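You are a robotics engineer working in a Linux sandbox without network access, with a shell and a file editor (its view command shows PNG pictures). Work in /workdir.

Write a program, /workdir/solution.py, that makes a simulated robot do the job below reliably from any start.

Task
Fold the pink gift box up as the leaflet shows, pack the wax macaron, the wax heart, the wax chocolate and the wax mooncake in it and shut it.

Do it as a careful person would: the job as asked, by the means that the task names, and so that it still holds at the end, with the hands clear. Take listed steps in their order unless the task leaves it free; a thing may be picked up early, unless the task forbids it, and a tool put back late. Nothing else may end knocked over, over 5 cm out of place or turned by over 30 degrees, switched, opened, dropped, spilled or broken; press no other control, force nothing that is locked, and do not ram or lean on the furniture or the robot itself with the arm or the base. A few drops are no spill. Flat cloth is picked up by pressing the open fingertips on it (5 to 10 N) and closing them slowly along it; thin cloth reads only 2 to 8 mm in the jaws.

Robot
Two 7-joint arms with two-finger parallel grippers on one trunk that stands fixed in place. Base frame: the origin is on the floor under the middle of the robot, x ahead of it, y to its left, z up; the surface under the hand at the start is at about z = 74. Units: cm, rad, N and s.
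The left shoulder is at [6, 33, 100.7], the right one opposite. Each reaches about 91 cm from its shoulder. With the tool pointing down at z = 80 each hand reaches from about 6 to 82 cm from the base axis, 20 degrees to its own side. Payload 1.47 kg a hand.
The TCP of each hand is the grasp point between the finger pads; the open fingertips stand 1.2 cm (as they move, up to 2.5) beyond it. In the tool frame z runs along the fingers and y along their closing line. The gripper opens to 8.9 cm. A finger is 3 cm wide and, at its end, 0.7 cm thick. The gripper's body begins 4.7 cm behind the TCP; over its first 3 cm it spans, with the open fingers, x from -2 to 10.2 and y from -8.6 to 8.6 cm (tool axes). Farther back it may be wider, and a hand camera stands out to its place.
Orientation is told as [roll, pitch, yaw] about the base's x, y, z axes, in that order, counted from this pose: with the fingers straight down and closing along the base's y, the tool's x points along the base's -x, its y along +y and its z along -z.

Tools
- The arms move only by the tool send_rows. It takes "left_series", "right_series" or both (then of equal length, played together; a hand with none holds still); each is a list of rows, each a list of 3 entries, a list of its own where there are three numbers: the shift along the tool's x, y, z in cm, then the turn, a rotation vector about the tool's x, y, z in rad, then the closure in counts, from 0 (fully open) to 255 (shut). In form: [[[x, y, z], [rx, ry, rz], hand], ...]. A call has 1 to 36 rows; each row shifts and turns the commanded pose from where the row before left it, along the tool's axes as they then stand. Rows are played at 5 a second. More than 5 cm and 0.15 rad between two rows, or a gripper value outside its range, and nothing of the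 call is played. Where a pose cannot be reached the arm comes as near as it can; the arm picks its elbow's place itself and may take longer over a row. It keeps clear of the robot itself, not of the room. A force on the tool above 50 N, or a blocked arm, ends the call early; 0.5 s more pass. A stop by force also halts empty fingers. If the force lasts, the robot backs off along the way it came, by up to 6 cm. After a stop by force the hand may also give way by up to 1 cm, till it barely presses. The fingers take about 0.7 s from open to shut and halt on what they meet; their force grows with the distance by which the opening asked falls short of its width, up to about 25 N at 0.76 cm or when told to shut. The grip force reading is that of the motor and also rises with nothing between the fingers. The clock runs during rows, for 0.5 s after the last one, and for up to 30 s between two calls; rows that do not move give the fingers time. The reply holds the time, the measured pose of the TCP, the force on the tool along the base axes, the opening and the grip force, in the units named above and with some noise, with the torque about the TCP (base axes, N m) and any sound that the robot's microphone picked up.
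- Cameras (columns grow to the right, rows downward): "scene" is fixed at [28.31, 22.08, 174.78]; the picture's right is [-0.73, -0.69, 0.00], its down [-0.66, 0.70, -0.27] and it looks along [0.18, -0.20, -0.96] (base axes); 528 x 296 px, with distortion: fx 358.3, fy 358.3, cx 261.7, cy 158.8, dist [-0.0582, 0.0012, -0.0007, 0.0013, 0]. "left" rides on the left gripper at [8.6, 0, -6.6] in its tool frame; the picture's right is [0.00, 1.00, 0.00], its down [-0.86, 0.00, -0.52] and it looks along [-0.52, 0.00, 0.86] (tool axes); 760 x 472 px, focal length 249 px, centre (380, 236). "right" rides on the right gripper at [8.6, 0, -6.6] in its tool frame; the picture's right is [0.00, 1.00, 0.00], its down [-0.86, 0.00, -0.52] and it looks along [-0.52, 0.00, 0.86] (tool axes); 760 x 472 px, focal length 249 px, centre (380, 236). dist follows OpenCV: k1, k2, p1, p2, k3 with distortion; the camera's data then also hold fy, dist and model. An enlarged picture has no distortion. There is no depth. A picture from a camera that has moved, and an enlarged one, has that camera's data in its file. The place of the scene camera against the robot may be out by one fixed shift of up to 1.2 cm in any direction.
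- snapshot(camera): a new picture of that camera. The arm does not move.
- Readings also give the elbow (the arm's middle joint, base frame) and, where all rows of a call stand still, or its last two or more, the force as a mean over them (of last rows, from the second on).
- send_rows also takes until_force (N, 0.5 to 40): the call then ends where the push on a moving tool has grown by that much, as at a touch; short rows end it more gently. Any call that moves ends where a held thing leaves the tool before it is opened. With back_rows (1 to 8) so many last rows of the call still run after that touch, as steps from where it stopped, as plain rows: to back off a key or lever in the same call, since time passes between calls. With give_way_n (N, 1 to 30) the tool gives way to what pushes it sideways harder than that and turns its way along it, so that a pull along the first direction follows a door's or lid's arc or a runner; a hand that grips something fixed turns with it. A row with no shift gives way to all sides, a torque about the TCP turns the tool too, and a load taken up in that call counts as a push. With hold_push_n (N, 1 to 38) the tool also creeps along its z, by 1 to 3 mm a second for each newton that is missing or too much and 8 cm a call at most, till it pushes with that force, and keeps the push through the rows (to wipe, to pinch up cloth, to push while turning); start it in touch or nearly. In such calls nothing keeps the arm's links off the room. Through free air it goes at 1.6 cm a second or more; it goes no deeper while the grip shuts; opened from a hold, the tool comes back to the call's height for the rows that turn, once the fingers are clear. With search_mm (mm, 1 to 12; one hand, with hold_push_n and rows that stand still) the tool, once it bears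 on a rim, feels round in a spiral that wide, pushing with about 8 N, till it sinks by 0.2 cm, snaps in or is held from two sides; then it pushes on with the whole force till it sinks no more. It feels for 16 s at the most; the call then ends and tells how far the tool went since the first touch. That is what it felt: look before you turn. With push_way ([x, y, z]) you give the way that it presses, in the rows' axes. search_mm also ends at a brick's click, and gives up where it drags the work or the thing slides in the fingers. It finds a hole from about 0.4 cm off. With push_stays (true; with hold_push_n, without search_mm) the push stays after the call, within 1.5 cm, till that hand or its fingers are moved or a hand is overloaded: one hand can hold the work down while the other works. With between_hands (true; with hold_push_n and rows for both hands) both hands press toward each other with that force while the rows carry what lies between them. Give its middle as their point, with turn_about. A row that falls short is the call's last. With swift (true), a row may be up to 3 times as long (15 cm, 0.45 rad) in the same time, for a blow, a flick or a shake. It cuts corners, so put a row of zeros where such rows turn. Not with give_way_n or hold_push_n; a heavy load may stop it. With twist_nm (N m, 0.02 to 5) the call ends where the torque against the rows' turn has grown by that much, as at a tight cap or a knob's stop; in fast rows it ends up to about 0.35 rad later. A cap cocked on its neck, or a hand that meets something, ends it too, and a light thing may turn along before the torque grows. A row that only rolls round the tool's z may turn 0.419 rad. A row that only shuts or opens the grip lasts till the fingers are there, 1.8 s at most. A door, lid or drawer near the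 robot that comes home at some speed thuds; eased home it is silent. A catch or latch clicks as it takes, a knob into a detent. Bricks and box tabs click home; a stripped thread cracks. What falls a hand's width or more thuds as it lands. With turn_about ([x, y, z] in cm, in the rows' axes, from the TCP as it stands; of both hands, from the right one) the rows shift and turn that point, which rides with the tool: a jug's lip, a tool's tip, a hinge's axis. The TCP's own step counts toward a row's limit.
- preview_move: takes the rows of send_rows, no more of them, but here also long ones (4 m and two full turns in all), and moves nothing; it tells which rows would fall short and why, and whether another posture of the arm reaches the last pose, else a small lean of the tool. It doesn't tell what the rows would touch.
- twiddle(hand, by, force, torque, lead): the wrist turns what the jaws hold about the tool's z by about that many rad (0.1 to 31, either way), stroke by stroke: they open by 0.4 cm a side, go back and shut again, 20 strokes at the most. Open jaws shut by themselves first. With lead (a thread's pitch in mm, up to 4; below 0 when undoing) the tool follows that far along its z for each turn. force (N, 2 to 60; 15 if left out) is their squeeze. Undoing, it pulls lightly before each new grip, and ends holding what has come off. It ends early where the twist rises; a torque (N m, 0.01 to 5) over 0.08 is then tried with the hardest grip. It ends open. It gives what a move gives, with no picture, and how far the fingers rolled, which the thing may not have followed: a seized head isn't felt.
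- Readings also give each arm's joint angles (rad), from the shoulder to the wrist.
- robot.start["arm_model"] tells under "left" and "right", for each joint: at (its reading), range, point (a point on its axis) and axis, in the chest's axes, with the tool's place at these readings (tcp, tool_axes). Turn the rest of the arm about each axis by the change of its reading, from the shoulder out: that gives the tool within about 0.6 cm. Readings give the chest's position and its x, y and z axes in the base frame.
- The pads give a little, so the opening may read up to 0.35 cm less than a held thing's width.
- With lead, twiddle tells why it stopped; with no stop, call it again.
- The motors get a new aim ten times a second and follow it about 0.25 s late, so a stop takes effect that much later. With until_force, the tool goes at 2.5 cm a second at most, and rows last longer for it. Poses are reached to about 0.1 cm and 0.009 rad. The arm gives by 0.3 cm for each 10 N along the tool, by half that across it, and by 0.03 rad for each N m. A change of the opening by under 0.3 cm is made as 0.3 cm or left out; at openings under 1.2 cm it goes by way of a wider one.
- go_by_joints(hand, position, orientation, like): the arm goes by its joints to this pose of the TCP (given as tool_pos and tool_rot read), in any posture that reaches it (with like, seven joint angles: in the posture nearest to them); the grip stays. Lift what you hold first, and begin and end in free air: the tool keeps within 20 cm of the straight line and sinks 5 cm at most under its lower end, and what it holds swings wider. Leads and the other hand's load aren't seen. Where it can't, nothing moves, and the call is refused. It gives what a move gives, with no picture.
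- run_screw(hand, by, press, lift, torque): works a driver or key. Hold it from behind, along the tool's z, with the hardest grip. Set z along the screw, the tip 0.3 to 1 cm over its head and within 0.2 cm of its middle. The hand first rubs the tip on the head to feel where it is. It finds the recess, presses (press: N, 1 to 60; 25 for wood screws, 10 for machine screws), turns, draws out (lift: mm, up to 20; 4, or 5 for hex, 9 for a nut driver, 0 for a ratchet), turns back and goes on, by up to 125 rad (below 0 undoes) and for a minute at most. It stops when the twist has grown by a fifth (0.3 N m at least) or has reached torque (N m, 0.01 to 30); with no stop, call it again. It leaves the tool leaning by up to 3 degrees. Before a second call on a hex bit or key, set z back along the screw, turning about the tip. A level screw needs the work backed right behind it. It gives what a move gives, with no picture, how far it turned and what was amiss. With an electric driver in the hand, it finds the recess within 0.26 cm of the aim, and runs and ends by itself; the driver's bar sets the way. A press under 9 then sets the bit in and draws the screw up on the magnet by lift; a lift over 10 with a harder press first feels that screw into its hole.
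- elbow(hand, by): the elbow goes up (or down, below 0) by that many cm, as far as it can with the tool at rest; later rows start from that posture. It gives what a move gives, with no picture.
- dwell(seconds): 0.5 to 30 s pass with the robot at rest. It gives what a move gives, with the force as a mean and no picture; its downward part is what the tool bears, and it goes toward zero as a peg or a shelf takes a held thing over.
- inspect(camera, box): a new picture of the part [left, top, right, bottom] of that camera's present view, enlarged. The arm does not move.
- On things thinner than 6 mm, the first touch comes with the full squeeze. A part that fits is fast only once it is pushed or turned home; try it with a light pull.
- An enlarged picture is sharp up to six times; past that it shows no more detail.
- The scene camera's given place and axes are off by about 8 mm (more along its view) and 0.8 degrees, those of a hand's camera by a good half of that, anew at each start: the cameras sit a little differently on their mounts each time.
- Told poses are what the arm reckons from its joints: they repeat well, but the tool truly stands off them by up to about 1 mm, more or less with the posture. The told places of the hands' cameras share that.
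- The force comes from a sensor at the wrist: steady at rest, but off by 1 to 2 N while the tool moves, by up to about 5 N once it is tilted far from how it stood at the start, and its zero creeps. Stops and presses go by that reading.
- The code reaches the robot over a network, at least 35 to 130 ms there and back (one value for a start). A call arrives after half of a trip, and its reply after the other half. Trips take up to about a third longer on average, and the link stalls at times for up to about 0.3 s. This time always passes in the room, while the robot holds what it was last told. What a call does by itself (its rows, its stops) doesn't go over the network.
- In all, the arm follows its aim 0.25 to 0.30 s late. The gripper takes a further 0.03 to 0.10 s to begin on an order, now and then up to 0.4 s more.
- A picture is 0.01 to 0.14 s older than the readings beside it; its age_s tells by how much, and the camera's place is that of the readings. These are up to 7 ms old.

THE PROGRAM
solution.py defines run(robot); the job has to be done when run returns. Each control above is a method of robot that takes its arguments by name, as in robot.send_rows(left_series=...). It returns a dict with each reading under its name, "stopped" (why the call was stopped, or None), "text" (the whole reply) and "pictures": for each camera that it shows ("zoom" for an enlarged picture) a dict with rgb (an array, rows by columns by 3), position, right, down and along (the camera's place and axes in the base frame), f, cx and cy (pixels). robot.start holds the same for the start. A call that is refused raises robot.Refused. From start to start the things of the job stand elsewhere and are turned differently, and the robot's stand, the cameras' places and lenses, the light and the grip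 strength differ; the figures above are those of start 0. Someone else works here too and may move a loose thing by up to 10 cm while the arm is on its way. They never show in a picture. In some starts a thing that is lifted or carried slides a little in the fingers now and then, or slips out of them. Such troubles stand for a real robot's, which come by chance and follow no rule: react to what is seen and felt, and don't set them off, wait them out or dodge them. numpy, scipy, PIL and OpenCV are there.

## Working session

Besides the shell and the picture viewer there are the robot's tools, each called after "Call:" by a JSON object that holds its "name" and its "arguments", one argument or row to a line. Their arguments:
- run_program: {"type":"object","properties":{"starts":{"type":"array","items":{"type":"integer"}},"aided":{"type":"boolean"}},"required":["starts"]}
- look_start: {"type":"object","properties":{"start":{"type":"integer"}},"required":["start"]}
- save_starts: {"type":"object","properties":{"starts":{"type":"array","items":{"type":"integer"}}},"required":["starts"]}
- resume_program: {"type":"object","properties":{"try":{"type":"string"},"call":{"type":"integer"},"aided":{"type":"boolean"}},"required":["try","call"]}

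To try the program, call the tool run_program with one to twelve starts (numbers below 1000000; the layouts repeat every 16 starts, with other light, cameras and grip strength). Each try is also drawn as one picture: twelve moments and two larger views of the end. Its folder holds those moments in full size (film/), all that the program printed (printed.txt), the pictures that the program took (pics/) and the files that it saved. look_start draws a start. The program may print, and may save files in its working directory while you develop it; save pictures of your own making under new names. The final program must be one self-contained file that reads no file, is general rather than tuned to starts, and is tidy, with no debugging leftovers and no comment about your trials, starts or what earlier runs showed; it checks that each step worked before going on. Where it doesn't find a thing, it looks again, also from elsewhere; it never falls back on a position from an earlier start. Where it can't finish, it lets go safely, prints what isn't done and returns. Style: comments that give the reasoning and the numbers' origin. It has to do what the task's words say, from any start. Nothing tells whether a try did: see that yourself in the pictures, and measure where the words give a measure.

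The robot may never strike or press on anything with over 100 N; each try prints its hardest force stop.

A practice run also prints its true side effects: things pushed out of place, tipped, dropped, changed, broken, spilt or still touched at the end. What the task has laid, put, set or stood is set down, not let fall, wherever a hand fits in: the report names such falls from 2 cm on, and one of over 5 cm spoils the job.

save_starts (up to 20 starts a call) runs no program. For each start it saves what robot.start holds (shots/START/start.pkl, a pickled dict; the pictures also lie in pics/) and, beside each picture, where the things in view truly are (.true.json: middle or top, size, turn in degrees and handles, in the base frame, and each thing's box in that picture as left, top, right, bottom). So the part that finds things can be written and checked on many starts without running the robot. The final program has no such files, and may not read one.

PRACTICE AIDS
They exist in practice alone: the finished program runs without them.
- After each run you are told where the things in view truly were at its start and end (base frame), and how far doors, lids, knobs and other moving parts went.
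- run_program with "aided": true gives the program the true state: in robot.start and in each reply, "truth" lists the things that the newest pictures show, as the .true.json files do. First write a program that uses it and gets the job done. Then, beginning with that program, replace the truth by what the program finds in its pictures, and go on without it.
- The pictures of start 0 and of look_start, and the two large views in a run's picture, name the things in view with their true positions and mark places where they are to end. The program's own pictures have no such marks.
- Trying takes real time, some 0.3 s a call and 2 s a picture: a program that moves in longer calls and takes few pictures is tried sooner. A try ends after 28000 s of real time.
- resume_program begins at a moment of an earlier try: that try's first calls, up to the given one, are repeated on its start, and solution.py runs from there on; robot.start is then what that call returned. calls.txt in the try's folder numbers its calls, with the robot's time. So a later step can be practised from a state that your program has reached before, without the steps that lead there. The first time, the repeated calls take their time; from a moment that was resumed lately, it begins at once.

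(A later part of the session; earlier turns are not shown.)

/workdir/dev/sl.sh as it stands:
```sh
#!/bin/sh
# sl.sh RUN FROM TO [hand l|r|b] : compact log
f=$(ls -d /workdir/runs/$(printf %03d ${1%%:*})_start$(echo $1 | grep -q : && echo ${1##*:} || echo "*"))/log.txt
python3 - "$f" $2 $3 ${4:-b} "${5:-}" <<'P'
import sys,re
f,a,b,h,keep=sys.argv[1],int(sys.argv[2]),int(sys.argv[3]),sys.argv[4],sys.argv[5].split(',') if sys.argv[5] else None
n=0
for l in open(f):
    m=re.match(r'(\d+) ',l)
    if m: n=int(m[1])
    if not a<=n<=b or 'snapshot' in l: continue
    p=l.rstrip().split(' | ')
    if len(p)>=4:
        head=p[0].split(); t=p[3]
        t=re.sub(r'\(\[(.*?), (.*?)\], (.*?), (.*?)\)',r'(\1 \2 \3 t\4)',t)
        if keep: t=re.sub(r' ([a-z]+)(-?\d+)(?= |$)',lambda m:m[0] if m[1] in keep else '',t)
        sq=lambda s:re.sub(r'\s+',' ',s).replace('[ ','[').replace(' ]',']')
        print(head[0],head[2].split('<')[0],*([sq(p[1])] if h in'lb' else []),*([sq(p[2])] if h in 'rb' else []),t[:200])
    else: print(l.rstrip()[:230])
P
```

Call:
{"name": "run_program", "arguments": {
  "starts": [4,6,7,10,11,12,13,14,15],
  "aided": true
}}

```text
start 4: the program ran to its end; ended at 1109 s after 662 calls; force stops 0; side effects: none; picture: runs/083_start4/film.png
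truly, at the start (base frame, cm): pink gift box middle [59.9, -5.9, 74.1], turned 150.0 degrees; wax macaron middle [58.1, 17.1, 75.0], turned -20.0 degrees; pink gift box inside top [59.9, -6.1, 74.3], turned 150.0 degrees; wax heart middle [75.4, 27.1, 74.9], turned -45.0 degrees; wax chocolate middle [66.9, -28.0, 74.8], turned 38.0 degrees; wax mooncake middle [48.8, -35.3, 74.9], turned -70.0 degrees; pink gift box right lid wing middle [44.8, -15.0, 74.1], turned to 0.0 degrees (shut 90.0, open 0.0); pink gift box lid flap middle [48.9, -25.1, 74.1], turned to 0.0 degrees (shut 90.0, open 0.0); pink gift box lid middle [52.3, -19.1, 74.1], turned to -0.0 degrees (shut 90.0, open 0.0); pink gift box right back ear middle [47.7, -7.9, 74.1], turned to 0.0 degrees (shut 90.0, open 0.0); pink gift box back wall middle [56.0, -12.8, 74.1], turned to -0.0 degrees (shut 90.0, open 0.0); core pin middle [52.0, 35.5, 77.3], turned -90.0 degrees; pink gift box left lid wing middle [59.7, -23.6, 74.1], turned to 0.0 degrees (shut 90.0, open 0.0); core pin middle [52.0, 39.5, 77.3], turned -90.0 degrees; pink gift box right front ear middle [55.6, 5.8, 74.1], turned to -0.0 degrees (shut 90.0, open 0.0); pink gift box right side middle [51.6, -1.1, 74.1], turned to 0.0 degrees (shut 90.0, open 0.0)
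truly, at the end (base frame, cm): pink gift box middle [51.9, 5.7, 74.1], turned -179.0 degrees; pink gift box inside top [51.9, 5.5, 74.3], turned -179.0 degrees; core pin middle [52.0, 35.5, 77.3], turned -90.0 degrees; core pin middle [52.0, 39.5, 77.3], turned -90.0 degrees; core pin middle [52.0, 43.5, 77.3], turned -90.0 degrees; pin block middle [52.0, 41.5, 75.0], turned -90.0 degrees; pink gift box wall top middle [51.8, 11.3, 78.0], turned to 91.3 degrees (shut 90.0, open 0.0); pink gift box front wall middle [51.8, 11.6, 76.1], turned to 89.3 degrees (shut 90.0, open 0.0); pink gift box lid flap middle [51.8, 10.5, 76.5], turned to 84.2 degrees (shut 90.0, open 0.0); pink gift box inner wall middle [51.8, 11.0, 76.1], turned to 89.3 degrees (shut 90.0, open 0.0); brass thumb nut middle [62.0, 37.5, 74.8], turned -90.0 degrees; pink gift box left front ear middle [57.1, 11.4, 76.1], turned to 89.5 degrees (shut 90.0, open 0.0); pink gift box right side middle [44.2, 5.6, 76.1], turned to 89.2 degrees (shut 90.0, open 0.0); pink gift box lid middle [51.9, 5.0, 78.0], turned to 93.3 degrees (shut 90.0, open 0.0); brass thumb nut middle [62.0, 45.0, 74.8], turned -90.0 degrees; pink gift box left lid wing middle [59.0, 5.4, 76.6], turned to 93.5 degrees (shut 90.0, open 0.0)
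truly, parts that move: pink gift box right lid wing turns from 90 (shut) to 0 (open) degrees: 0 at the start, 0 to 161.3 on the way, 95 at the end; pink gift box lid flap turns from 90 (shut) to 0 (open) degrees: 0 at the start, -2.1 to 107.6 on the way, 84.2 at the end; pink gift box lid turns from 90 (shut) to 0 (open) degrees: -0 at the start, -2.4 to 93.4 on the way, 93.3 at the end; pink gift box right back ear turns from 90 (shut) to 0 (open) degrees: 0 at the start, -27.4 to 151.7 on the way, 89.2 at the end; pink gift box back wall turns from 90 (shut) to 0 (open) degrees: -0 at the start, -0 to 90.7 on the way, 86.7 at the end; pink gift box left lid wing turns from 90 (shut) to 0 (open) degrees: 0 at the start, 0 to 160.6 on the way, 93.5 at the end; pink gift box right front ear turns from 90 (shut) to 0 (open) degrees: -0 at the start, -27.5 to 153.5 on the way, 89.5 at the end; pink gift box right side turns from 90 (shut) to 0 (open) degrees: 0 at the start, -0.5 to 145.7 on the way, 89.2 at the end
591 Trying again, since the box is not to be made out
662 end calls 662 clock 1108.9 real 1005

start 6: the program ran to its end; ended at 1011 s after 556 calls; force stops 0; side effects: none; picture: runs/083_start6/film.png
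truly, at the start (base frame, cm): pink gift box middle [58.9, 0.7, 74.1], turned -180.0 degrees; wax macaron middle [56.9, 24.2, 75.0], turned -178.0 degrees; pink gift box inside top [58.9, 0.5, 74.3], turned -180.0 degrees; wax heart middle [70.4, 27.2, 74.9], turned 27.0 degrees; wax chocolate middle [62.6, -31.1, 74.8], turned -98.0 degrees; wax mooncake middle [55.1, -28.9, 74.9], turned 81.0 degrees; clamp frame middle [51.5, 69.5, 74.5], turned -90.0 degrees; pink gift box right lid wing middle [50.4, -14.8, 74.1], turned to 0.0 degrees (shut 90.0, open 0.0); pink gift box right back ear middle [49.4, -7.2, 74.1], turned to 0.0 degrees (shut 90.0, open 0.0); pink gift box lid middle [59.0, -14.5, 74.1], turned to -0.0 degrees (shut 90.0, open 0.0); core pin middle [52.0, 47.5, 77.3], turned -90.0 degrees; pink gift box lid flap middle [59.1, -21.4, 74.1], turned to 0.0 degrees (shut 90.0, open 0.0); pink gift box right side middle [49.3, 0.6, 74.1], turned to 0.0 degrees (shut 90.0, open 0.0); pink gift box back wall middle [58.9, -7.2, 74.1], turned to -0.0 degrees (shut 90.0, open 0.0); aluminium mould carrier middle [64.0, 69.5, 76.7], turned -90.0 degrees; core pin middle [52.0, 43.5, 77.3], turned -90.0 degrees
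truly, at the end (base frame, cm): pink gift box middle [51.6, 0.1, 74.1], turned -178.0 degrees; wax macaron middle [54.9, -2.4, 75.3], turned -177.0 degrees; pink gift box inside top [51.6, -0.1, 74.3], turned -178.0 degrees; wax heart middle [48.5, -2.1, 75.2], turned 91.0 degrees; wax chocolate middle [54.5, 2.0, 75.1], turned 1.0 degrees; wax mooncake middle [55.3, 14.8, 74.9], turned 88.0 degrees; pink gift box lid flap middle [52.1, -17.5, 85.0], turned to 38.4 degrees (shut 90.0, open 0.0); pink gift box right lid wing middle [44.9, -12.5, 81.3], turned to 98.3 degrees (shut 90.0, open 0.0); core pin middle [52.0, 43.5, 77.3], turned -90.0 degrees; pink gift box lid middle [52.0, -13.0, 80.1], turned to -0.0 degrees (shut 90.0, open 0.0); pin block middle [52.0, 41.5, 75.0], turned -90.0 degrees; core pin middle [52.0, 47.5, 77.3], turned -90.0 degrees; pink gift box left lid wing middle [59.0, -12.1, 81.3], turned to 97.0 degrees (shut 90.0, open 0.0); brass thumb nut middle [62.0, 37.5, 74.8], turned -90.0 degrees; pink gift box wall top middle [51.4, 5.7, 78.1], turned to 88.6 degrees (shut 90.0, open 0.0); pink gift box right front ear middle [46.1, 5.5, 76.1], turned to 89.5 degrees (shut 90.0, open 0.0)
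truly, parts that move: pink gift box right lid wing turns from 90 (shut) to 0 (open) degrees: 0 at the start, -0.1 to 164 on the way, 98.3 at the end; pink gift box right back ear turns from 90 (shut) to 0 (open) degrees: 0 at the start, -26.5 to 153.8 on the way, 89.1 at the end; pink gift box lid turns from 90 (shut) to 0 (open) degrees: -0 at the start, -1.4 to 3.8 on the way, -0 at the end; pink gift box lid flap turns from 90 (shut) to 0 (open) degrees: 0 at the start, -1.1 to 67.6 on the way, 38.4 at the end; pink gift box right side turns from 90 (shut) to 0 (open) degrees: 0 at the start, 0 to 145.3 on the way, 88.9 at the end; pink gift box back wall turns from 90 (shut) to 0 (open) degrees: -0 at the start, -0 to 44.8 on the way, 39.6 at the end; pink gift box right front ear turns from 90 (shut) to 0 (open) degrees: -0 at the start, -26.5 to 153.5 on the way, 89.5 at the end; pink gift box inner wall turns from 90 (shut) to 0 (open) degrees: 0 at the start, 0 to 108.9 on the way, 90.4 at the end
466 Trying again, since the mooncake's place is not as it was
489 Trying again, since the mooncake's place is not as it was
512 Trying again, since the mooncake's place is not as it was
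545 Trying again, since the mooncake's place is not as it was
553 Stopped, since it did not work in four tries. Not done: pack the sweets; shut the lid.
556 end calls 556 clock 1011.3 real 881

start 7: the program ran to its end; ended at 1009 s after 587 calls; force stops 0; side effects: none; picture: runs/083_start7/film.png
truly, at the start (base frame, cm): pink gift box middle [59.1, -0.5, 74.1], turned 164.0 degrees; wax macaron middle [56.3, 20.9, 75.0], turned 23.0 degrees; pink gift box inside top [59.1, -0.7, 74.3], turned 164.0 degrees; wax heart middle [69.5, 28.0, 74.9], turned -59.0 degrees; wax chocolate middle [58.4, -31.8, 74.8], turned 64.0 degrees; wax mooncake middle [75.9, -11.6, 74.9], turned 64.0 degrees; pink gift box lid flap middle [53.1, -21.8, 74.1], turned to 0.0 degrees (shut 90.0, open 0.0); pink gift box right lid wing middle [46.6, -13.1, 74.1], turned to 0.0 degrees (shut 90.0, open 0.0); pink gift box lid middle [55.0, -15.2, 74.1], turned to -0.0 degrees (shut 90.0, open 0.0); pink gift box right back ear middle [47.8, -5.4, 74.1], turned to 0.0 degrees (shut 90.0, open 0.0); pink gift box back wall middle [57.0, -8.1, 74.1], turned to -0.0 degrees (shut 90.0, open 0.0); pink gift box left lid wing middle [63.2, -17.8, 74.1], turned to 0.0 degrees (shut 90.0, open 0.0); pink gift box left back ear middle [66.2, -10.7, 74.1], turned to 0.0 degrees (shut 90.0, open 0.0); pink gift box right front ear middle [52.1, 9.8, 74.1], turned to -0.0 degrees (shut 90.0, open 0.0); pink gift box right side middle [49.9, 2.1, 74.1], turned to 0.0 degrees (shut 90.0, open 0.0); core pin middle [57.0, 35.5, 77.3], turned -90.0 degrees
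truly, at the end (base frame, cm): pink gift box middle [56.8, 1.8, 74.1], turned -179.0 degrees; pink gift box inside top [56.8, 1.6, 74.3], turned -179.0 degrees; core pin middle [57.0, 35.5, 77.3], turned -90.0 degrees; core pin middle [57.0, 39.5, 77.3], turned -90.0 degrees; core pin middle [57.0, 43.5, 77.3], turned -90.0 degrees; pin block middle [57.0, 41.5, 75.0], turned -90.0 degrees; core pin middle [57.0, 47.5, 77.3], turned -90.0 degrees; pink gift box right front ear middle [51.5, 7.3, 76.1], turned to 89.5 degrees (shut 90.0, open 0.0); pink gift box wall top middle [56.7, 7.4, 78.0], turned to 91.7 degrees (shut 90.0, open 0.0); pink gift box front wall middle [56.7, 7.7, 76.1], turned to 89.3 degrees (shut 90.0, open 0.0); brass thumb nut middle [67.0, 37.5, 74.8], turned -90.0 degrees; pink gift box lid flap middle [56.7, 6.6, 76.5], turned to 83.9 degrees (shut 90.0, open 0.0); pink gift box right side middle [49.1, 1.7, 76.1], turned to 89.3 degrees (shut 90.0, open 0.0); pink gift box back wall middle [56.9, -4.3, 76.1], turned to 86.8 degrees (shut 90.0, open 0.0); brass thumb nut middle [67.0, 45.0, 74.8], turned -90.0 degrees; pink gift box left front ear middle [62.0, 7.4, 76.1], turned to 89.5 degrees (shut 90.0, open 0.0)
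truly, parts that move: pink gift box lid flap turns from 90 (shut) to 0 (open) degrees: 0 at the start, -0.7 to 104.6 on the way, 83.9 at the end; pink gift box right lid wing turns from 90 (shut) to 0 (open) degrees: 0 at the start, 0 to 163 on the way, 96.8 at the end; pink gift box lid turns from 90 (shut) to 0 (open) degrees: -0 at the start, -1 to 93.6 on the way, 93.5 at the end; pink gift box right back ear turns from 90 (shut) to 0 (open) degrees: 0 at the start, -33.8 to 153 on the way, 89.2 at the end; pink gift box back wall turns from 90 (shut) to 0 (open) degrees: -0 at the start, -0 to 90.7 on the way, 86.8 at the end; pink gift box left lid wing turns from 90 (shut) to 0 (open) degrees: 0 at the start, 0 to 161.9 on the way, 95.6 at the end; pink gift box left back ear turns from 90 (shut) to 0 (open) degrees: 0 at the start, -20.5 to 152.6 on the way, 89.2 at the end; pink gift box right front ear turns from 90 (shut) to 0 (open) degrees: -0 at the start, -33.9 to 151.9 on the way, 89.5 at the end
587 end calls 587 clock 1008.5 real 870

start 10: the program ran to its end; ended at 1034 s after 620 calls; force stops 0; side effects: none; picture: runs/083_start10/film.png
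truly, at the start (base frame, cm): pink gift box middle [55.3, 0.3, 74.1], turned -147.0 degrees; wax macaron middle [55.9, 21.9, 75.0], turned 170.0 degrees; pink gift box inside top [55.4, 0.1, 74.3], turned -147.0 degrees; wax heart middle [46.3, 19.3, 74.9], turned 171.0 degrees; wax chocolate middle [47.9, -17.9, 74.8], turned 169.0 degrees; wax mooncake middle [54.8, -31.8, 74.9], turned -98.0 degrees; pink gift box inner wall middle [48.6, 10.7, 74.1], turned to 0.0 degrees (shut 90.0, open 0.0); pink gift box wall top middle [49.8, 8.8, 74.1], turned to -0.0 degrees (shut 90.0, open 0.0); core pin middle [47.0, 30.5, 77.3], turned -90.0 degrees; pink gift box front wall middle [51.1, 6.9, 74.1], turned to -0.0 degrees (shut 90.0, open 0.0); pink gift box right front ear middle [42.9, 1.8, 74.1], turned to -0.0 degrees (shut 90.0, open 0.0); pink gift box right back ear middle [51.5, -11.5, 74.1], turned to 0.0 degrees (shut 90.0, open 0.0); core pin middle [47.0, 34.5, 77.3], turned -90.0 degrees; pink gift box left front ear middle [59.1, 12.2, 74.1], turned to -0.0 degrees (shut 90.0, open 0.0); pink gift box right side middle [47.2, -4.9, 74.1], turned to 0.0 degrees (shut 90.0, open 0.0); pink gift box right lid wing middle [56.5, -17.4, 74.1], turned to 0.0 degrees (shut 90.0, open 0.0)
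truly, at the end (base frame, cm): pink gift box middle [52.1, 2.3, 74.1], turned -180.0 degrees; pink gift box inside top [52.1, 2.1, 74.3], turned -180.0 degrees; core pin middle [47.0, 30.5, 77.3], turned -90.0 degrees; core pin middle [47.0, 34.5, 77.3], turned -90.0 degrees; core pin middle [47.0, 38.5, 77.3], turned -90.0 degrees; core pin middle [47.0, 42.5, 77.3], turned -90.0 degrees; pin block middle [47.0, 36.5, 75.0], turned -90.0 degrees; brass thumb nut middle [57.0, 32.5, 74.8], turned -90.0 degrees; brass thumb nut middle [57.0, 40.0, 74.8], turned -90.0 degrees; pink gift box wall top middle [52.1, 7.9, 78.1], turned to 90.2 degrees (shut 90.0, open 0.0); pink gift box front wall middle [52.1, 8.2, 76.1], turned to 89.3 degrees (shut 90.0, open 0.0); pink gift box lid flap middle [52.1, 7.1, 76.6], turned to 84.6 degrees (shut 90.0, open 0.0); pink gift box inner wall middle [52.1, 7.5, 76.1], turned to 90.4 degrees (shut 90.0, open 0.0); pink gift box left front ear middle [57.3, 7.9, 76.1], turned to 89.5 degrees (shut 90.0, open 0.0); pink gift box right side middle [44.4, 2.2, 76.1], turned to 89.1 degrees (shut 90.0, open 0.0); pink gift box back wall middle [52.2, -3.8, 76.1], turned to 86.7 degrees (shut 90.0, open 0.0)
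truly, parts that move: pink gift box inner wall turns from 90 (shut) to 0 (open) degrees: 0 at the start, 0 to 108.5 on the way, 90.4 at the end; pink gift box wall top turns from 90 (shut) to 0 (open) degrees: -0 at the start, -0.2 to 98.5 on the way, 90.2 at the end; pink gift box front wall turns from 90 (shut) to 0 (open) degrees: -0 at the start, -0.1 to 90.8 on the way, 89.3 at the end; pink gift box right front ear turns from 90 (shut) to 0 (open) degrees: -0 at the start, -33.6 to 154.1 on the way, 89.5 at the end; pink gift box right back ear turns from 90 (shut) to 0 (open) degrees: 0 at the start, -33.5 to 156.1 on the way, 89.2 at the end; pink gift box left front ear turns from 90 (shut) to 0 (open) degrees: -0 at the start, -21.4 to 150.8 on the way, 89.5 at the end; pink gift box right side turns from 90 (shut) to 0 (open) degrees: 0 at the start, 0 to 147.6 on the way, 89.1 at the end; pink gift box right lid wing turns from 90 (shut) to 0 (open) degrees: 0 at the start, -0.2 to 161 on the way, 91.3 at the end
620 end calls 620 clock 1033.9 real 916

start 11: the program ran to its end; ended at 1016 s after 605 calls; force stops 1, the hardest at 50 N; side effects: none; picture: runs/083_start11/film.png
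truly, at the start (base frame, cm): pink gift box middle [47.4, 8.8, 74.1], turned 176.0 degrees; wax macaron middle [38.9, 27.9, 75.0], turned 155.0 degrees; pink gift box inside top [47.4, 8.6, 74.3], turned 176.0 degrees; wax heart middle [59.6, 26.6, 74.9], turned 157.0 degrees; wax chocolate middle [47.3, -26.3, 74.8], turned 99.0 degrees; wax mooncake middle [56.7, -31.0, 74.9], turned -98.0 degrees; pink gift box lid flap middle [45.9, -13.3, 74.1], turned to 0.0 degrees (shut 90.0, open 0.0); pink gift box lid middle [46.4, -6.4, 74.1], turned to -0.0 degrees (shut 90.0, open 0.0); pink gift box left lid wing middle [54.9, -7.3, 74.1], turned to 0.0 degrees (shut 90.0, open 0.0); pink gift box right lid wing middle [37.7, -6.1, 74.1], turned to 0.0 degrees (shut 90.0, open 0.0); pink gift box back wall middle [46.9, 0.9, 74.1], turned to -0.0 degrees (shut 90.0, open 0.0); pink gift box right front ear middle [38.4, 17.4, 74.1], turned to -0.0 degrees (shut 90.0, open 0.0); pink gift box left back ear middle [56.4, 0.3, 74.1], turned to 0.0 degrees (shut 90.0, open 0.0); pink gift box wall top middle [48.2, 18.9, 74.1], turned to -0.0 degrees (shut 90.0, open 0.0); pink gift box front wall middle [48.0, 16.6, 74.1], turned to -0.0 degrees (shut 90.0, open 0.0); pink gift box inner wall middle [48.3, 21.1, 74.1], turned to 0.0 degrees (shut 90.0, open 0.0)
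truly, at the end (base frame, cm): pink gift box middle [47.1, 2.8, 74.1], turned -176.0 degrees; pink gift box inside top [47.1, 2.7, 74.3], turned -176.0 degrees; core pin middle [42.0, 35.5, 77.3], turned -90.0 degrees; core pin middle [42.0, 39.5, 77.3], turned -90.0 degrees; core pin middle [42.0, 43.5, 77.3], turned -90.0 degrees; pin block middle [42.0, 41.5, 75.0], turned -90.0 degrees; brass thumb nut middle [52.0, 37.5, 74.8], turned -90.0 degrees; core pin middle [42.0, 47.5, 77.3], turned -90.0 degrees; pink gift box wall top middle [46.7, 8.4, 78.0], turned to 93.6 degrees (shut 90.0, open 0.0); pink gift box front wall middle [46.7, 8.7, 76.1], turned to 89.3 degrees (shut 90.0, open 0.0); pink gift box inner wall middle [46.8, 8.1, 76.1], turned to 87.0 degrees (shut 90.0, open 0.0); pink gift box lid flap middle [46.8, 7.6, 76.5], turned to 84.2 degrees (shut 90.0, open 0.0); pink gift box left front ear middle [52.0, 8.7, 76.1], turned to 89.5 degrees (shut 90.0, open 0.0); pink gift box lid middle [47.1, 2.1, 78.0], turned to 93.3 degrees (shut 90.0, open 0.0); pink gift box back wall middle [47.5, -3.2, 76.1], turned to 86.8 degrees (shut 90.0, open 0.0); pink gift box right side middle [39.5, 2.3, 76.1], turned to 91.0 degrees (shut 90.0, open 0.0)
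truly, parts that move: pink gift box lid flap turns from 90 (shut) to 0 (open) degrees: 0 at the start, -4.3 to 117.6 on the way, 84.2 at the end; pink gift box lid turns from 90 (shut) to 0 (open) degrees: -0 at the start, -3.7 to 93.5 on the way, 93.3 at the end; pink gift box left lid wing turns from 90 (shut) to 0 (open) degrees: 0 at the start, 0 to 163.5 on the way, 97.9 at the end; pink gift box right lid wing turns from 90 (shut) to 0 (open) degrees: 0 at the start, -0.1 to 164.3 on the way, 97.6 at the end; pink gift box back wall turns from 90 (shut) to 0 (open) degrees: -0 at the start, -0 to 90.7 on the way, 86.8 at the end; pink gift box right front ear turns from 90 (shut) to 0 (open) degrees: -0 at the start, -53 to 154.3 on the way, 89.5 at the end; pink gift box left back ear turns from 90 (shut) to 0 (open) degrees: 0 at the start, -18.3 to 150.9 on the way, 89.2 at the end; pink gift box wall top turns from 90 (shut) to 0 (open) degrees: -0 at the start, -0.3 to 99 on the way, 93.6 at the end
156 Trying again, since stopped in row 6 (left hand): the force on the tool passed its limit at 50 N (the readings are from after the stop); the commanded pose is now the measured one
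605 end calls 605 clock 1016.1 real 920

start 12: the program ran to its end; ended at 978 s after 572 calls; force stops 0; side effects: none; picture: runs/083_start12/film.png
truly, at the start (base frame, cm): pink gift box middle [50.7, 4.9, 74.1], turned 162.0 degrees; wax macaron middle [41.5, 26.8, 75.0], turned 9.0 degrees; pink gift box inside top [50.7, 4.8, 74.3], turned 162.0 degrees; wax heart middle [53.2, 25.3, 74.9], turned 79.0 degrees; wax chocolate middle [65.7, -35.4, 74.8], turned 74.0 degrees; wax mooncake middle [68.8, -28.9, 74.9], turned -93.0 degrees; pink gift box lid flap middle [43.9, -16.1, 74.1], turned to 0.0 degrees (shut 90.0, open 0.0); pink gift box lid middle [46.0, -9.6, 74.1], turned to -0.0 degrees (shut 90.0, open 0.0); pink gift box right lid wing middle [37.8, -7.1, 74.1], turned to 0.0 degrees (shut 90.0, open 0.0); pink gift box left lid wing middle [54.1, -12.4, 74.1], turned to 0.0 degrees (shut 90.0, open 0.0); pink gift box back wall middle [48.3, -2.6, 74.1], turned to -0.0 degrees (shut 90.0, open 0.0); pink gift box right back ear middle [39.2, 0.5, 74.1], turned to 0.0 degrees (shut 90.0, open 0.0); pink gift box left back ear middle [57.4, -5.5, 74.1], turned to 0.0 degrees (shut 90.0, open 0.0); pink gift box right side middle [41.6, 7.9, 74.1], turned to 0.0 degrees (shut 90.0, open 0.0); pink gift box left side middle [59.9, 2.0, 74.1], turned to 0.0 degrees (shut 90.0, open 0.0); core pin middle [47.0, 35.5, 77.3], turned -90.0 degrees
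truly, at the end (base frame, cm): pink gift box middle [51.5, 1.9, 74.1], turned -179.0 degrees; pink gift box inside top [51.5, 1.7, 74.3], turned -179.0 degrees; core pin middle [47.0, 35.5, 77.3], turned -90.0 degrees; core pin middle [47.0, 39.5, 77.3], turned -90.0 degrees; core pin middle [47.0, 43.5, 77.3], turned -90.0 degrees; pin block middle [47.0, 41.5, 75.0], turned -90.0 degrees; core pin middle [47.0, 47.5, 77.3], turned -90.0 degrees; brass thumb nut middle [57.0, 37.5, 74.8], turned -90.0 degrees; brass thumb nut middle [57.0, 45.0, 74.8], turned -90.0 degrees; pink gift box wall top middle [51.4, 7.5, 78.0], turned to 91.8 degrees (shut 90.0, open 0.0); pink gift box front wall middle [51.4, 7.8, 76.1], turned to 89.3 degrees (shut 90.0, open 0.0); pink gift box inner wall middle [51.4, 7.2, 76.1], turned to 88.8 degrees (shut 90.0, open 0.0); pink gift box lid flap middle [51.4, 6.7, 76.5], turned to 84.2 degrees (shut 90.0, open 0.0); pink gift box left front ear middle [56.6, 7.6, 76.1], turned to 89.5 degrees (shut 90.0, open 0.0); pink gift box back wall middle [51.6, -4.1, 76.1], turned to 86.8 degrees (shut 90.0, open 0.0); pink gift box right side middle [43.8, 1.8, 76.1], turned to 89.2 degrees (shut 90.0, open 0.0)
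truly, parts that move: pink gift box lid flap turns from 90 (shut) to 0 (open) degrees: 0 at the start, -4.7 to 104 on the way, 84.2 at the end; pink gift box lid turns from 90 (shut) to 0 (open) degrees: -0 at the start, -2.9 to 93.4 on the way, 93.3 at the end; pink gift box right lid wing turns from 90 (shut) to 0 (open) degrees: 0 at the start, 0 to 164.1 on the way, 96.1 at the end; pink gift box left lid wing turns from 90 (shut) to 0 (open) degrees: 0 at the start, -0.1 to 164.4 on the way, 96.1 at the end; pink gift box back wall turns from 90 (shut) to 0 (open) degrees: -0 at the start, -0 to 90.7 on the way, 86.8 at the end; pink gift box right back ear turns from 90 (shut) to 0 (open) degrees: 0 at the start, -28 to 151.6 on the way, 89.2 at the end; pink gift box left back ear turns from 90 (shut) to 0 (open) degrees: 0 at the start, -19.2 to 151.7 on the way, 89.2 at the end; pink gift box right side turns from 90 (shut) to 0 (open) degrees: 0 at the start, 0 to 146.4 on the way, 89.2 at the end
450 Trying again, since the chocolate's place is not as it was
572 end calls 572 clock 977.6 real 854

start 13: the program ran to its end; ended at 992 s after 600 calls; force stops 0; side effects: none; picture: runs/083_start13/film.png
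truly, at the start (base frame, cm): pink gift box middle [47.9, 1.2, 74.1], turned -166.0 degrees; wax macaron middle [37.7, 25.3, 75.0], turned 164.0 degrees; pink gift box inside top [47.9, 1.1, 74.3], turned -166.0 degrees; wax heart middle [53.5, 25.8, 74.9], turned 42.0 degrees; wax chocolate middle [50.7, -27.1, 74.8], turned -28.0 degrees; wax mooncake middle [64.5, -29.8, 74.9], turned -53.0 degrees; pink gift box lid flap middle [53.2, -20.3, 74.1], turned to 0.0 degrees (shut 90.0, open 0.0); pink gift box right lid wing middle [43.2, -15.9, 74.1], turned to 0.0 degrees (shut 90.0, open 0.0); pink gift box lid middle [51.5, -13.6, 74.1], turned to -0.0 degrees (shut 90.0, open 0.0); core pin middle [42.0, 35.5, 77.3], turned -90.0 degrees; pink gift box right back ear middle [40.5, -8.6, 74.1], turned to 0.0 degrees (shut 90.0, open 0.0); pink gift box inner wall middle [44.9, 13.3, 74.1], turned to 0.0 degrees (shut 90.0, open 0.0); pink gift box back wall middle [49.8, -6.4, 74.1], turned to -0.0 degrees (shut 90.0, open 0.0); pink gift box left lid wing middle [60.0, -11.7, 74.1], turned to 0.0 degrees (shut 90.0, open 0.0); pink gift box wall top middle [45.5, 11.1, 74.1], turned to -0.0 degrees (shut 90.0, open 0.0); core pin middle [42.0, 39.5, 77.3], turned -90.0 degrees
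truly, at the end (base frame, cm): pink gift box middle [48.5, 1.8, 74.1], turned -176.0 degrees; pink gift box inside top [48.5, 1.6, 74.3], turned -176.0 degrees; core pin middle [42.0, 35.5, 77.3], turned -90.0 degrees; core pin middle [42.0, 39.5, 77.3], turned -90.0 degrees; core pin middle [42.0, 43.5, 77.3], turned -90.0 degrees; pin block middle [42.0, 41.5, 75.0], turned -90.0 degrees; brass thumb nut middle [52.0, 37.5, 74.8], turned -90.0 degrees; core pin middle [42.0, 47.5, 77.3], turned -90.0 degrees; pink gift box wall top middle [48.1, 7.3, 78.0], turned to 93.1 degrees (shut 90.0, open 0.0); pink gift box front wall middle [48.1, 7.7, 76.1], turned to 89.3 degrees (shut 90.0, open 0.0); pink gift box inner wall middle [48.1, 7.0, 76.1], turned to 87.6 degrees (shut 90.0, open 0.0); pink gift box lid flap middle [48.2, 6.6, 76.2], turned to 82.6 degrees (shut 90.0, open 0.0); pink gift box left front ear middle [53.3, 7.7, 76.1], turned to 89.5 degrees (shut 90.0, open 0.0); pink gift box back wall middle [48.9, -4.2, 76.1], turned to 86.9 degrees (shut 90.0, open 0.0); pink gift box lid middle [48.5, 1.1, 77.9], turned to 94.8 degrees (shut 90.0, open 0.0); pink gift box right side middle [40.8, 1.3, 76.1], turned to 90.1 degrees (shut 90.0, open 0.0)
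truly, parts that move: pink gift box lid flap turns from 90 (shut) to 0 (open) degrees: 0 at the start, -9.9 to 105.1 on the way, 82.6 at the end; pink gift box right lid wing turns from 90 (shut) to 0 (open) degrees: 0 at the start, 0 to 159 on the way, 94.6 at the end; pink gift box lid turns from 90 (shut) to 0 (open) degrees: -0 at the start, -0.2 to 94.9 on the way, 94.8 at the end; pink gift box right back ear turns from 90 (shut) to 0 (open) degrees: 0 at the start, -47.1 to 152.6 on the way, 89.3 at the end; pink gift box inner wall turns from 90 (shut) to 0 (open) degrees: 0 at the start, 0 to 109.2 on the way, 87.6 at the end; pink gift box back wall turns from 90 (shut) to 0 (open) degrees: -0 at the start, -0 to 90.7 on the way, 86.9 at the end; pink gift box left lid wing turns from 90 (shut) to 0 (open) degrees: 0 at the start, -0.4 to 163.5 on the way, 97.2 at the end; pink gift box wall top turns from 90 (shut) to 0 (open) degrees: -0 at the start, -0.1 to 98.7 on the way, 93.1 at the end
151 Trying again, since the edge does not come up
600 end calls 600 clock 991.9 real 865

start 14: the program ran to its end; ended at 780 s after 557 calls; force stops 0; side effects: none; picture: runs/083_start14/film.png
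truly, at the start (base frame, cm): pink gift box middle [63.1, 4.4, 74.1], turned 160.0 degrees; wax macaron middle [71.9, 28.5, 75.0], turned -45.0 degrees; pink gift box inside top [63.1, 4.3, 74.3], turned 160.0 degrees; wax heart middle [57.0, 25.4, 74.9], turned -31.0 degrees; wax chocolate middle [53.9, -22.6, 74.8], turned -170.0 degrees; wax mooncake middle [56.1, -28.9, 74.9], turned -151.0 degrees; core pin middle [52.0, 35.5, 77.3], turned -90.0 degrees; core pin middle [52.0, 39.5, 77.3], turned -90.0 degrees; pink gift box right front ear middle [56.8, 15.2, 74.1], turned to -0.0 degrees (shut 90.0, open 0.0); pink gift box right lid wing middle [49.8, -7.2, 74.1], turned to 0.0 degrees (shut 90.0, open 0.0); pink gift box lid flap middle [55.6, -16.4, 74.1], turned to 0.0 degrees (shut 90.0, open 0.0); core pin middle [52.0, 43.5, 77.3], turned -90.0 degrees; pink gift box right side middle [54.1, 7.7, 74.1], turned to 0.0 degrees (shut 90.0, open 0.0); pin block middle [52.0, 41.5, 75.0], turned -90.0 degrees; pink gift box lid middle [57.9, -9.9, 74.1], turned to -0.0 degrees (shut 90.0, open 0.0); brass thumb nut middle [62.0, 37.5, 74.8], turned -90.0 degrees
truly, at the end (base frame, cm): pink gift box middle [52.5, -1.4, 74.1], turned -175.0 degrees; wax macaron middle [71.9, 28.5, 75.0], turned -45.0 degrees; pink gift box inside top [52.5, -1.6, 74.3], turned -175.0 degrees; wax heart middle [57.0, 25.4, 74.9], turned -31.0 degrees; wax chocolate middle [64.1, -26.4, 74.8], turned -173.0 degrees; wax mooncake middle [56.3, -30.4, 74.9], turned -147.0 degrees; core pin middle [52.0, 35.5, 77.3], turned -90.0 degrees; pink gift box right lid wing middle [45.2, -17.5, 74.2], turned to 0.2 degrees (shut 90.0, open 0.0); pin block middle [52.0, 41.5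, 75.0], turned -90.0 degrees; pink gift box lid flap middle [54.4, -23.5, 74.2], turned to 0.1 degrees (shut 90.0, open 0.0); pink gift box lid middle [53.8, -16.6, 74.2], turned to -0.2 degrees (shut 90.0, open 0.0); brass thumb nut middle [62.0, 37.5, 74.8], turned -90.0 degrees; pink gift box right back ear middle [47.5, -7.5, 76.2], turned to 89.0 degrees (shut 90.0, open 0.0); pink gift box wall top middle [51.8, 6.9, 77.6], turned to 37.9 degrees (shut 90.0, open 0.0); pink gift box inner wall middle [52.0, 5.1, 78.6], turned to 70.3 degrees (shut 90.0, open 0.0); pink gift box back wall middle [53.2, -9.3, 74.2], turned to 0.1 degrees (shut 90.0, open 0.0)
truly, parts that move: pink gift box right front ear turns from 90 (shut) to 0 (open) degrees: -0 at the start, -29.1 to 152.7 on the way, 89.7 at the end; pink gift box right lid wing turns from 90 (shut) to 0 (open) degrees: 0 at the start, 0 to 0.3 on the way, 0.2 at the end; pink gift box lid flap turns from 90 (shut) to 0 (open) degrees: 0 at the start, 0 to 0.2 on the way, 0.1 at the end; pink gift box right side turns from 90 (shut) to 0 (open) degrees: 0 at the start, -0.3 to 146.6 on the way, 87.9 at the end; pink gift box lid turns from 90 (shut) to 0 (open) degrees: -0 at the start, -0.2 to -0 on the way, -0.2 at the end; pink gift box right back ear turns from 90 (shut) to 0 (open) degrees: 0 at the start, -29 to 153.1 on the way, 89 at the end; pink gift box front wall turns from 90 (shut) to 0 (open) degrees: -0 at the start, -0.1 to 90.8 on the way, 51.4 at the end; pink gift box wall top turns from 90 (shut) to 0 (open) degrees: -0 at the start, -0.1 to 98.3 on the way, 37.9 at the end
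327 Trying again, since the tabs did not reach their slots
551 Stopped, since it did not work in four tries. Not done: roll it over; raise the back wall; fold the wings and the flap in; pack the sweets; shut the lid.
557 end calls 557 clock 780.2 real 713

start 15: the program ran to its end; ended at 914 s after 523 calls; force stops 0; side effects: none; picture: runs/083_start15/film.png
truly, at the start (base frame, cm): pink gift box middle [50.9, 0.7, 74.1], turned -172.0 degrees; wax macaron middle [67.8, 24.8, 75.0], turned -24.0 degrees; pink gift box inside top [50.9, 0.6, 74.3], turned -172.0 degrees; wax heart middle [53.1, 23.1, 74.9], turned -122.0 degrees; wax chocolate middle [56.0, -31.1, 74.8], turned -4.0 degrees; wax mooncake middle [66.3, -30.9, 74.9], turned 6.0 degrees; pink gift box inner wall middle [49.2, 13.0, 74.1], turned to 0.0 degrees (shut 90.0, open 0.0); pink gift box wall top middle [49.5, 10.8, 74.1], turned to -0.0 degrees (shut 90.0, open 0.0); pink gift box front wall middle [49.8, 8.5, 74.1], turned to -0.0 degrees (shut 90.0, open 0.0); pink gift box right front ear middle [40.3, 7.3, 74.1], turned to -0.0 degrees (shut 90.0, open 0.0); core pin middle [47.0, 30.5, 77.3], turned -90.0 degrees; pink gift box right side middle [41.4, -0.6, 74.1], turned to 0.0 degrees (shut 90.0, open 0.0); pink gift box left front ear middle [59.3, 10.0, 74.1], turned to -0.0 degrees (shut 90.0, open 0.0); pink gift box right lid wing middle [44.6, -15.8, 74.1], turned to 0.0 degrees (shut 90.0, open 0.0); core pin middle [47.0, 34.5, 77.3], turned -90.0 degrees; pink gift box lid flap middle [54.0, -21.2, 74.1], turned to 0.0 degrees (shut 90.0, open 0.0)
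truly, at the end (base frame, cm): pink gift box middle [50.8, 0.9, 74.1], turned -179.0 degrees; pink gift box inside top [50.8, 0.7, 74.3], turned -179.0 degrees; core pin middle [47.0, 30.5, 77.3], turned -90.0 degrees; core pin middle [47.0, 34.5, 77.3], turned -90.0 degrees; core pin middle [47.0, 38.5, 77.3], turned -90.0 degrees; pin block middle [47.0, 36.5, 75.0], turned -90.0 degrees; brass thumb nut middle [57.0, 32.5, 74.8], turned -90.0 degrees; brass thumb nut middle [57.0, 40.0, 74.8], turned -90.0 degrees; pink gift box wall top middle [50.7, 6.5, 78.0], turned to 93.1 degrees (shut 90.0, open 0.0); pink gift box front wall middle [50.7, 6.8, 76.1], turned to 89.3 degrees (shut 90.0, open 0.0); pink gift box inner wall middle [50.7, 6.2, 76.1], turned to 87.6 degrees (shut 90.0, open 0.0); pink gift box lid flap middle [50.7, 5.7, 76.4], turned to 83.8 degrees (shut 90.0, open 0.0); pink gift box back wall middle [50.8, -5.1, 76.1], turned to 86.8 degrees (shut 90.0, open 0.0); pink gift box left front ear middle [55.9, 6.5, 76.1], turned to 89.5 degrees (shut 90.0, open 0.0); pink gift box left back ear middle [56.3, -4.6, 76.1], turned to 89.2 degrees (shut 90.0, open 0.0); pink gift box right side middle [43.1, 0.8, 76.1], turned to 89.5 degrees (shut 90.0, open 0.0)
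truly, parts that move: pink gift box inner wall turns from 90 (shut) to 0 (open) degrees: 0 at the start, 0 to 101.6 on the way, 87.6 at the end; pink gift box wall top turns from 90 (shut) to 0 (open) degrees: -0 at the start, -0.1 to 98.5 on the way, 93.1 at the end; pink gift box front wall turns from 90 (shut) to 0 (open) degrees: -0 at the start, -0 to 90.8 on the way, 89.3 at the end; pink gift box right front ear turns from 90 (shut) to 0 (open) degrees: -0 at the start, -32.8 to 152.9 on the way, 89.5 at the end; pink gift box right side turns from 90 (shut) to 0 (open) degrees: 0 at the start, 0 to 147.4 on the way, 89.5 at the end; pink gift box left front ear turns from 90 (shut) to 0 (open) degrees: -0 at the start, -20.6 to 152.6 on the way, 89.5 at the end; pink gift box right lid wing turns from 90 (shut) to 0 (open) degrees: 0 at the start, -0.1 to 164.3 on the way, 97.1 at the end; pink gift box lid flap turns from 90 (shut) to 0 (open) degrees: 0 at the start, -0.7 to 103 on the way, 83.8 at the end
523 end calls 523 clock 914.4 real 793
```

```bash
cd /workdir && sh dev/sl.sh 83:6 440 500 l xx | grep -v 'swing\|rise' | cut -c1-170; grep '^look' runs/083_start*/log.txt | grep bring | cut -d/ -f2- | cut -c1-140
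```

```text
441 pick_up:1142 l [-6.25 -12.14 5.68] F[0.2 0.3 0.2] w6.40 (51.6 0.1 -178.0 t0)
443 pick_up:1142 l [-6.3 -12.16 3.39] F[-0. -0.2 -0.3] w6.40 (51.6 0.1 -178.0 t0)
444 pick_up:1143 l [-6.3 -12.13 0.73] F[0. 0.1 -0.4] w6.40 (51.6 0.1 -178.0 t0)
445 grip:649 l [-6.29 -12.14 0.25] F[-0. 0. -0.3] w4.81 (51.6 0.1 -178.0 t0)
446 bring:1155 l [-3.03 -1.95 5.66] F[-0.1 -0.1 -0.9] w4.81 (51.6 0.1 -178.0 t0)
look 447 bring:1157<put_down:1169 s0.79 [51.55  0.04  1.36] err [-0.05 -0.06 -0.64]
448 bring:1162 l [-3.03 -2.01 0.53] F[0.1 -0.1 -0.4] w4.81 (51.6 0.1 -178.0 t0)
449 grip:649 l [-2.99 -2.09 0.81] F[-0.2 -0. -0.5] w5.60 (51.6 0.1 -178.0 t0)
451 carry:1205 l [-1.52 2.89 12.92] F[-0.3 -0.2 -0.7] w0.00 (51.6 0.1 -178.0 t0)
look 452 carry:1206<pack:1688 s0.93 [51.53  0.11  1.43] err [-0.07  0.01 -0.57]
carried mac[54.9 -2.6][-0.  -0.2] hea[47.9 -2.2][-0.5 -0.2] cho[54.5  2. ][ 0. -0.] moo[47.5 12.4][-0.1  0.1]
## plan 452 left mooncake [47.5 12.4] -> [48.3  1.9] pick 63 put 91 lean 12
456 pick_up:1142 l [3.71 -12.27 5.89] F[-0.1 0.1 -0.2] w5.72 (51.6 0.1 -178.0 t0)
458 pick_up:1142 l [3.68 -12.23 3.58] F[-0.1 0.1 -0.1] w5.72 (51.6 0.1 -178.0 t0)
459 pick_up:1143 l [3.66 -12.25 0.95] F[-0.2 0.3 -0.2] w5.72 (51.6 0.1 -178.0 t0)
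460 grip:649 l [3.66 -12.35 0.61] F[0. 0.1 -0.2] w4.08 (51.6 0.1 -178.0 t0)
461 bring:1155 l [3.18 -1.83 6.1] F[-0.1 0.1 -0.6] w4.08 (51.6 0.1 -178.0 t0)
look 462 bring:1157<put_down:1169 s0.73 [51.55  0.07  1.34] err [-0.05 -0.03 -0.66]
463 bring:1162 l [3.21 -1.91 2.69] F[-0.2 -0.1 0.3] w4.08 (51.6 0.1 -178.0 t0)
464 bring:1155 l [3.81 -12.35 1.92] F[0.1 -0.1 -0.4] w4.08 (51.6 0.1 -178.0 t0)
465 bring:1162 l [3.76 -12.36 0.61] F[0. 0.1 0.3] w4.08 (51.6 0.1 -178.0 t0)
466 grip:649 l [3.77 -12.34 0.75] F[0.1 0. -0.3] w4.92 (51.6 0.1 -178.0 t0)
## Trying again, since the mooncake's place is not as it was
467 grip:649 l [3.8 -12.28 1.04] F[0.1 -0. -0.3] w6.44 (51.6 0.1 -178.0 t0)
468 let_go:1748 l [4.43 -11.14 6.87] F[-0. -0.2 -0.6] w6.44 (51.6 0.1 -178.0 t0)
look 474 stand_by:956 s0.89 [51.56  0.14  1.29] err [-0.04  0.04 -0.71]
## plan 475 left mooncake [47.5 12.4] -> [48.3  2. ] pick 93 put 91 lean 0
479 pick_up:1142 l [3.87 -12.31 5.63] F[-0. -0.1 -0.9] w5.79 (51.6 0.1 -178.0 t0)
481 pick_up:1142 l [3.88 -12.34 3.22] F[-0. -0.2 -0.4] w5.79 (51.6 0.1 -178.0 t0)
482 pick_up:1143 l [3.83 -12.36 0.63] F[-0.1 0.1 -0.4] w5.79 (51.6 0.1 -178.0 t0)
483 grip:649 l [3.84 -12.36 0.32] F[-0. -0.1 -0.4] w4.08 (51.6 0.1 -178.0 t0)
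484 bring:1155 l [3.21 -1.89 5.77] F[-0. 0. -0.7] w4.08 (51.6 0.1 -178.0 t0)
look 485 bring:1157<put_down:1169 s0.80 [51.57  0.03  1.54] err [-0.03 -0.07 -0.46]
486 bring:1162 l [3.18 -1.96 2.43] F[-0.5 0. -0.] w4.08 (51.6 0.1 -178.0 t0)
487 bring:1155 l [3.71 -12.61 1.54] F[-0.2 0.1 -0.6] w4.08 (51.6 0.1 -178.0 t0)
488 bring:1162 l [3.76 -12.54 0.32] F[-0.2 -0.1 -0.3] w4.08 (51.6 0.1 -178.0 t0)
489 grip:649 l [3.75 -12.54 0.46] F[-0.1 0. -0.4] w4.85 (51.6 0.1 -178.0 t0)
## Trying again, since the mooncake's place is not as it was
490 grip:649 l [3.75 -12.54 0.74] F[-0. -0. -0.4] w6.37 (51.6 0.1 -178.0 t0)
491 let_go:1748 l [3.78 -12.52 6.8] F[-0.3 -0.1 -0.2] w6.37 (51.6 0.1 -178.0 t0)
look 497 stand_by:956 s0.90 [51.55  0.11  1.4 ] err [-0.05  0.01 -0.6 ]
## plan 498 left mooncake [47.5 12.4] -> [48.3  1.9] pick 93 put 91 lean 0
083_start10/log.txt:look 483 bring:1157<put_down:1169 s0.86 [52.49  1.03 -0.4 ] err [-0.01  0.03 -0.4 ] 
083_start10/log.txt:look 498 bring:1157<put_down:1169 s0.85 [52.57  1.03  0.02] err [0.07 0.03 0.02] 
083_start10/log.txt:look 513 bring:1157<put_down:1169 s0.78 [52.56  1.01 -0.02] err [ 0.06  0.11 -0.02] 
083_start10/log.txt:look 544 bring:1157<put_down:1169 s0.80 [52.64  0.95 -0.01] err [ 0.04  0.05 -0.01] 
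083_start11/log.txt:look 483 bring:1157<put_down:1169 s0.81 [47.55  1.48  3.05] err [-0.05 -0.12  1.05] 
083_start11/log.txt:look 499 bring:1157<put_down:1169 s0.83 [47.64  1.49  3.22] err [ 0.04 -0.01  1.22] 
083_start11/log.txt:look 514 bring:1157<put_down:1169 s0.77 [47.69  1.39  3.14] err [-0.01 -0.11  1.14] 
083_start11/log.txt:look 529 bring:1157<put_down:1169 s0.91 [47.72  1.54  3.24] err [0.02 0.04 1.24] 
083_start12/log.txt:look 416 bring:1157<put_down:1169 s0.81 [51.99 -1.    4.45] err [-0.01 -0.1  -0.55] 
083_start12/log.txt:look 432 bring:1157<put_down:1169 s0.81 [52.08 -0.99  4.92] err [-0.02 -0.09 -0.08] 
083_start12/log.txt:look 447 bring:1157<put_down:1169 s0.93 [52.37 -1.91  0.59] err [-0.03 -0.21  0.59] 
083_start12/log.txt:look 483 bring:1157<put_down:1169 s0.77 [51.97  0.73  0.32] err [-0.03 -0.17  0.32] 
083_start12/log.txt:look 498 bring:1157<put_down:1169 s0.76 [52.01  0.79  0.24] err [ 0.01 -0.11  0.24] 
083_start13/log.txt:look 481 bring:1157<put_down:1169 s0.85 [48.71  0.67  3.67] err [-0.09 -0.13  0.67] 
083_start13/log.txt:look 497 bring:1157<put_down:1169 s0.80 [48.78  0.66  3.78] err [-0.02 -0.04  0.78] 
083_start13/log.txt:look 512 bring:1157<put_down:1169 s0.75 [48.81  0.57  3.79] err [-0.09 -0.13  0.79] 
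083_start13/log.txt:look 527 bring:1157<put_down:1169 s0.85 [48.85  0.65  3.77] err [-0.05 -0.05  0.77] 
083_start15/log.txt:look 405 bring:1157<put_down:1169 s0.75 [51.24 -0.25 -0.02] err [ 0.04  0.05 -0.02] 
083_start15/log.txt:look 420 bring:1157<put_down:1169 s0.86 [51.33 -0.42  0.15] err [ 0.03 -0.12  0.15] 
083_start15/log.txt:look 435 bring:1157<put_down:1169 s0.78 [51.3  -0.38  0.06] err [0.   0.02 0.06] 
083_start15/log.txt:look 450 bring:1157<put_down:1169 s0.78 [51.36 -0.43  0.05] err [ 0.06 -0.03  0.05] 
083_start4/log.txt:look 467 bring:1157<put_down:1169 s0.84 [52.3   0.64 -0.21] err [ 0.   -0.06 -0.21] 
083_start4/log.txt:look 505 bring:1157<put_down:1169 s0.85 [52.35  0.73 -0.04] err [ 0.05  0.03 -0.04] 
083_start4/log.txt:look 520 bring:1157<put_down:1169 s0.82 [52.35  0.59 -0.04] err [ 0.05 -0.11 -0.04] 
083_start4/log.txt:look 535 bring:1157<put_down:1169 s0.77 [52.42  0.6  -0.01] err [ 0.12 -0.   -0.01] 
083_start6/log.txt:look 416 bring:1157<put_down:1169 s0.88 [51.45  0.1   1.25] err [-0.05 -0.   -0.75] 
083_start6/log.txt:look 432 bring:1157<put_down:1169 s0.85 [51.54  0.12  1.4 ] err [ 0.04  0.02 -0.6 ] 
083_start6/log.txt:look 447 bring:1157<put_down:1169 s0.79 [51.55  0.04  1.36] err [-0.05 -0.06 -0.64] 
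083_start6/log.txt:look 462 bring:1157<put_down:1169 s0.73 [51.55  0.07  1.34] err [-0.05 -0.03 -0.66] 
083_start6/log.txt:look 485 bring:1157<put_down:1169 s0.80 [51.57  0.03  1.54] err [-0.03 -0.07 -0.46] 
083_start6/log.txt:look 508 bring:1157<put_down:1169 s0.77 [51.54  0.04  1.52] err [-0.06 -0.06 -0.48] 
083_start6/log.txt:look 541 bring:1157<put_down:1169 s0.80 [51.56  0.02  1.53] err [-0.04 -0.08 -0.47] 
083_start7/log.txt:look 469 bring:1157<put_down:1169 s0.87 [57.14  0.53  0.47] err [ 0.04 -0.07  0.47] 
083_start7/log.txt:look 484 bring:1157<put_down:1169 s0.87 [57.25  0.51  0.92] err [ 0.05 -0.09  0.92] 
083_start7/log.txt:look 499 bring:1157<put_down:1169 s0.78 [57.3   0.44  0.8 ] err [ 0.1  -0.06  0.8 ] 
083_start7/log.txt:look 514 bring:1157<put_down:1169 s0.78 [57.29  0.5   0.85] err [ 0.09 -0.    0.85] 
```

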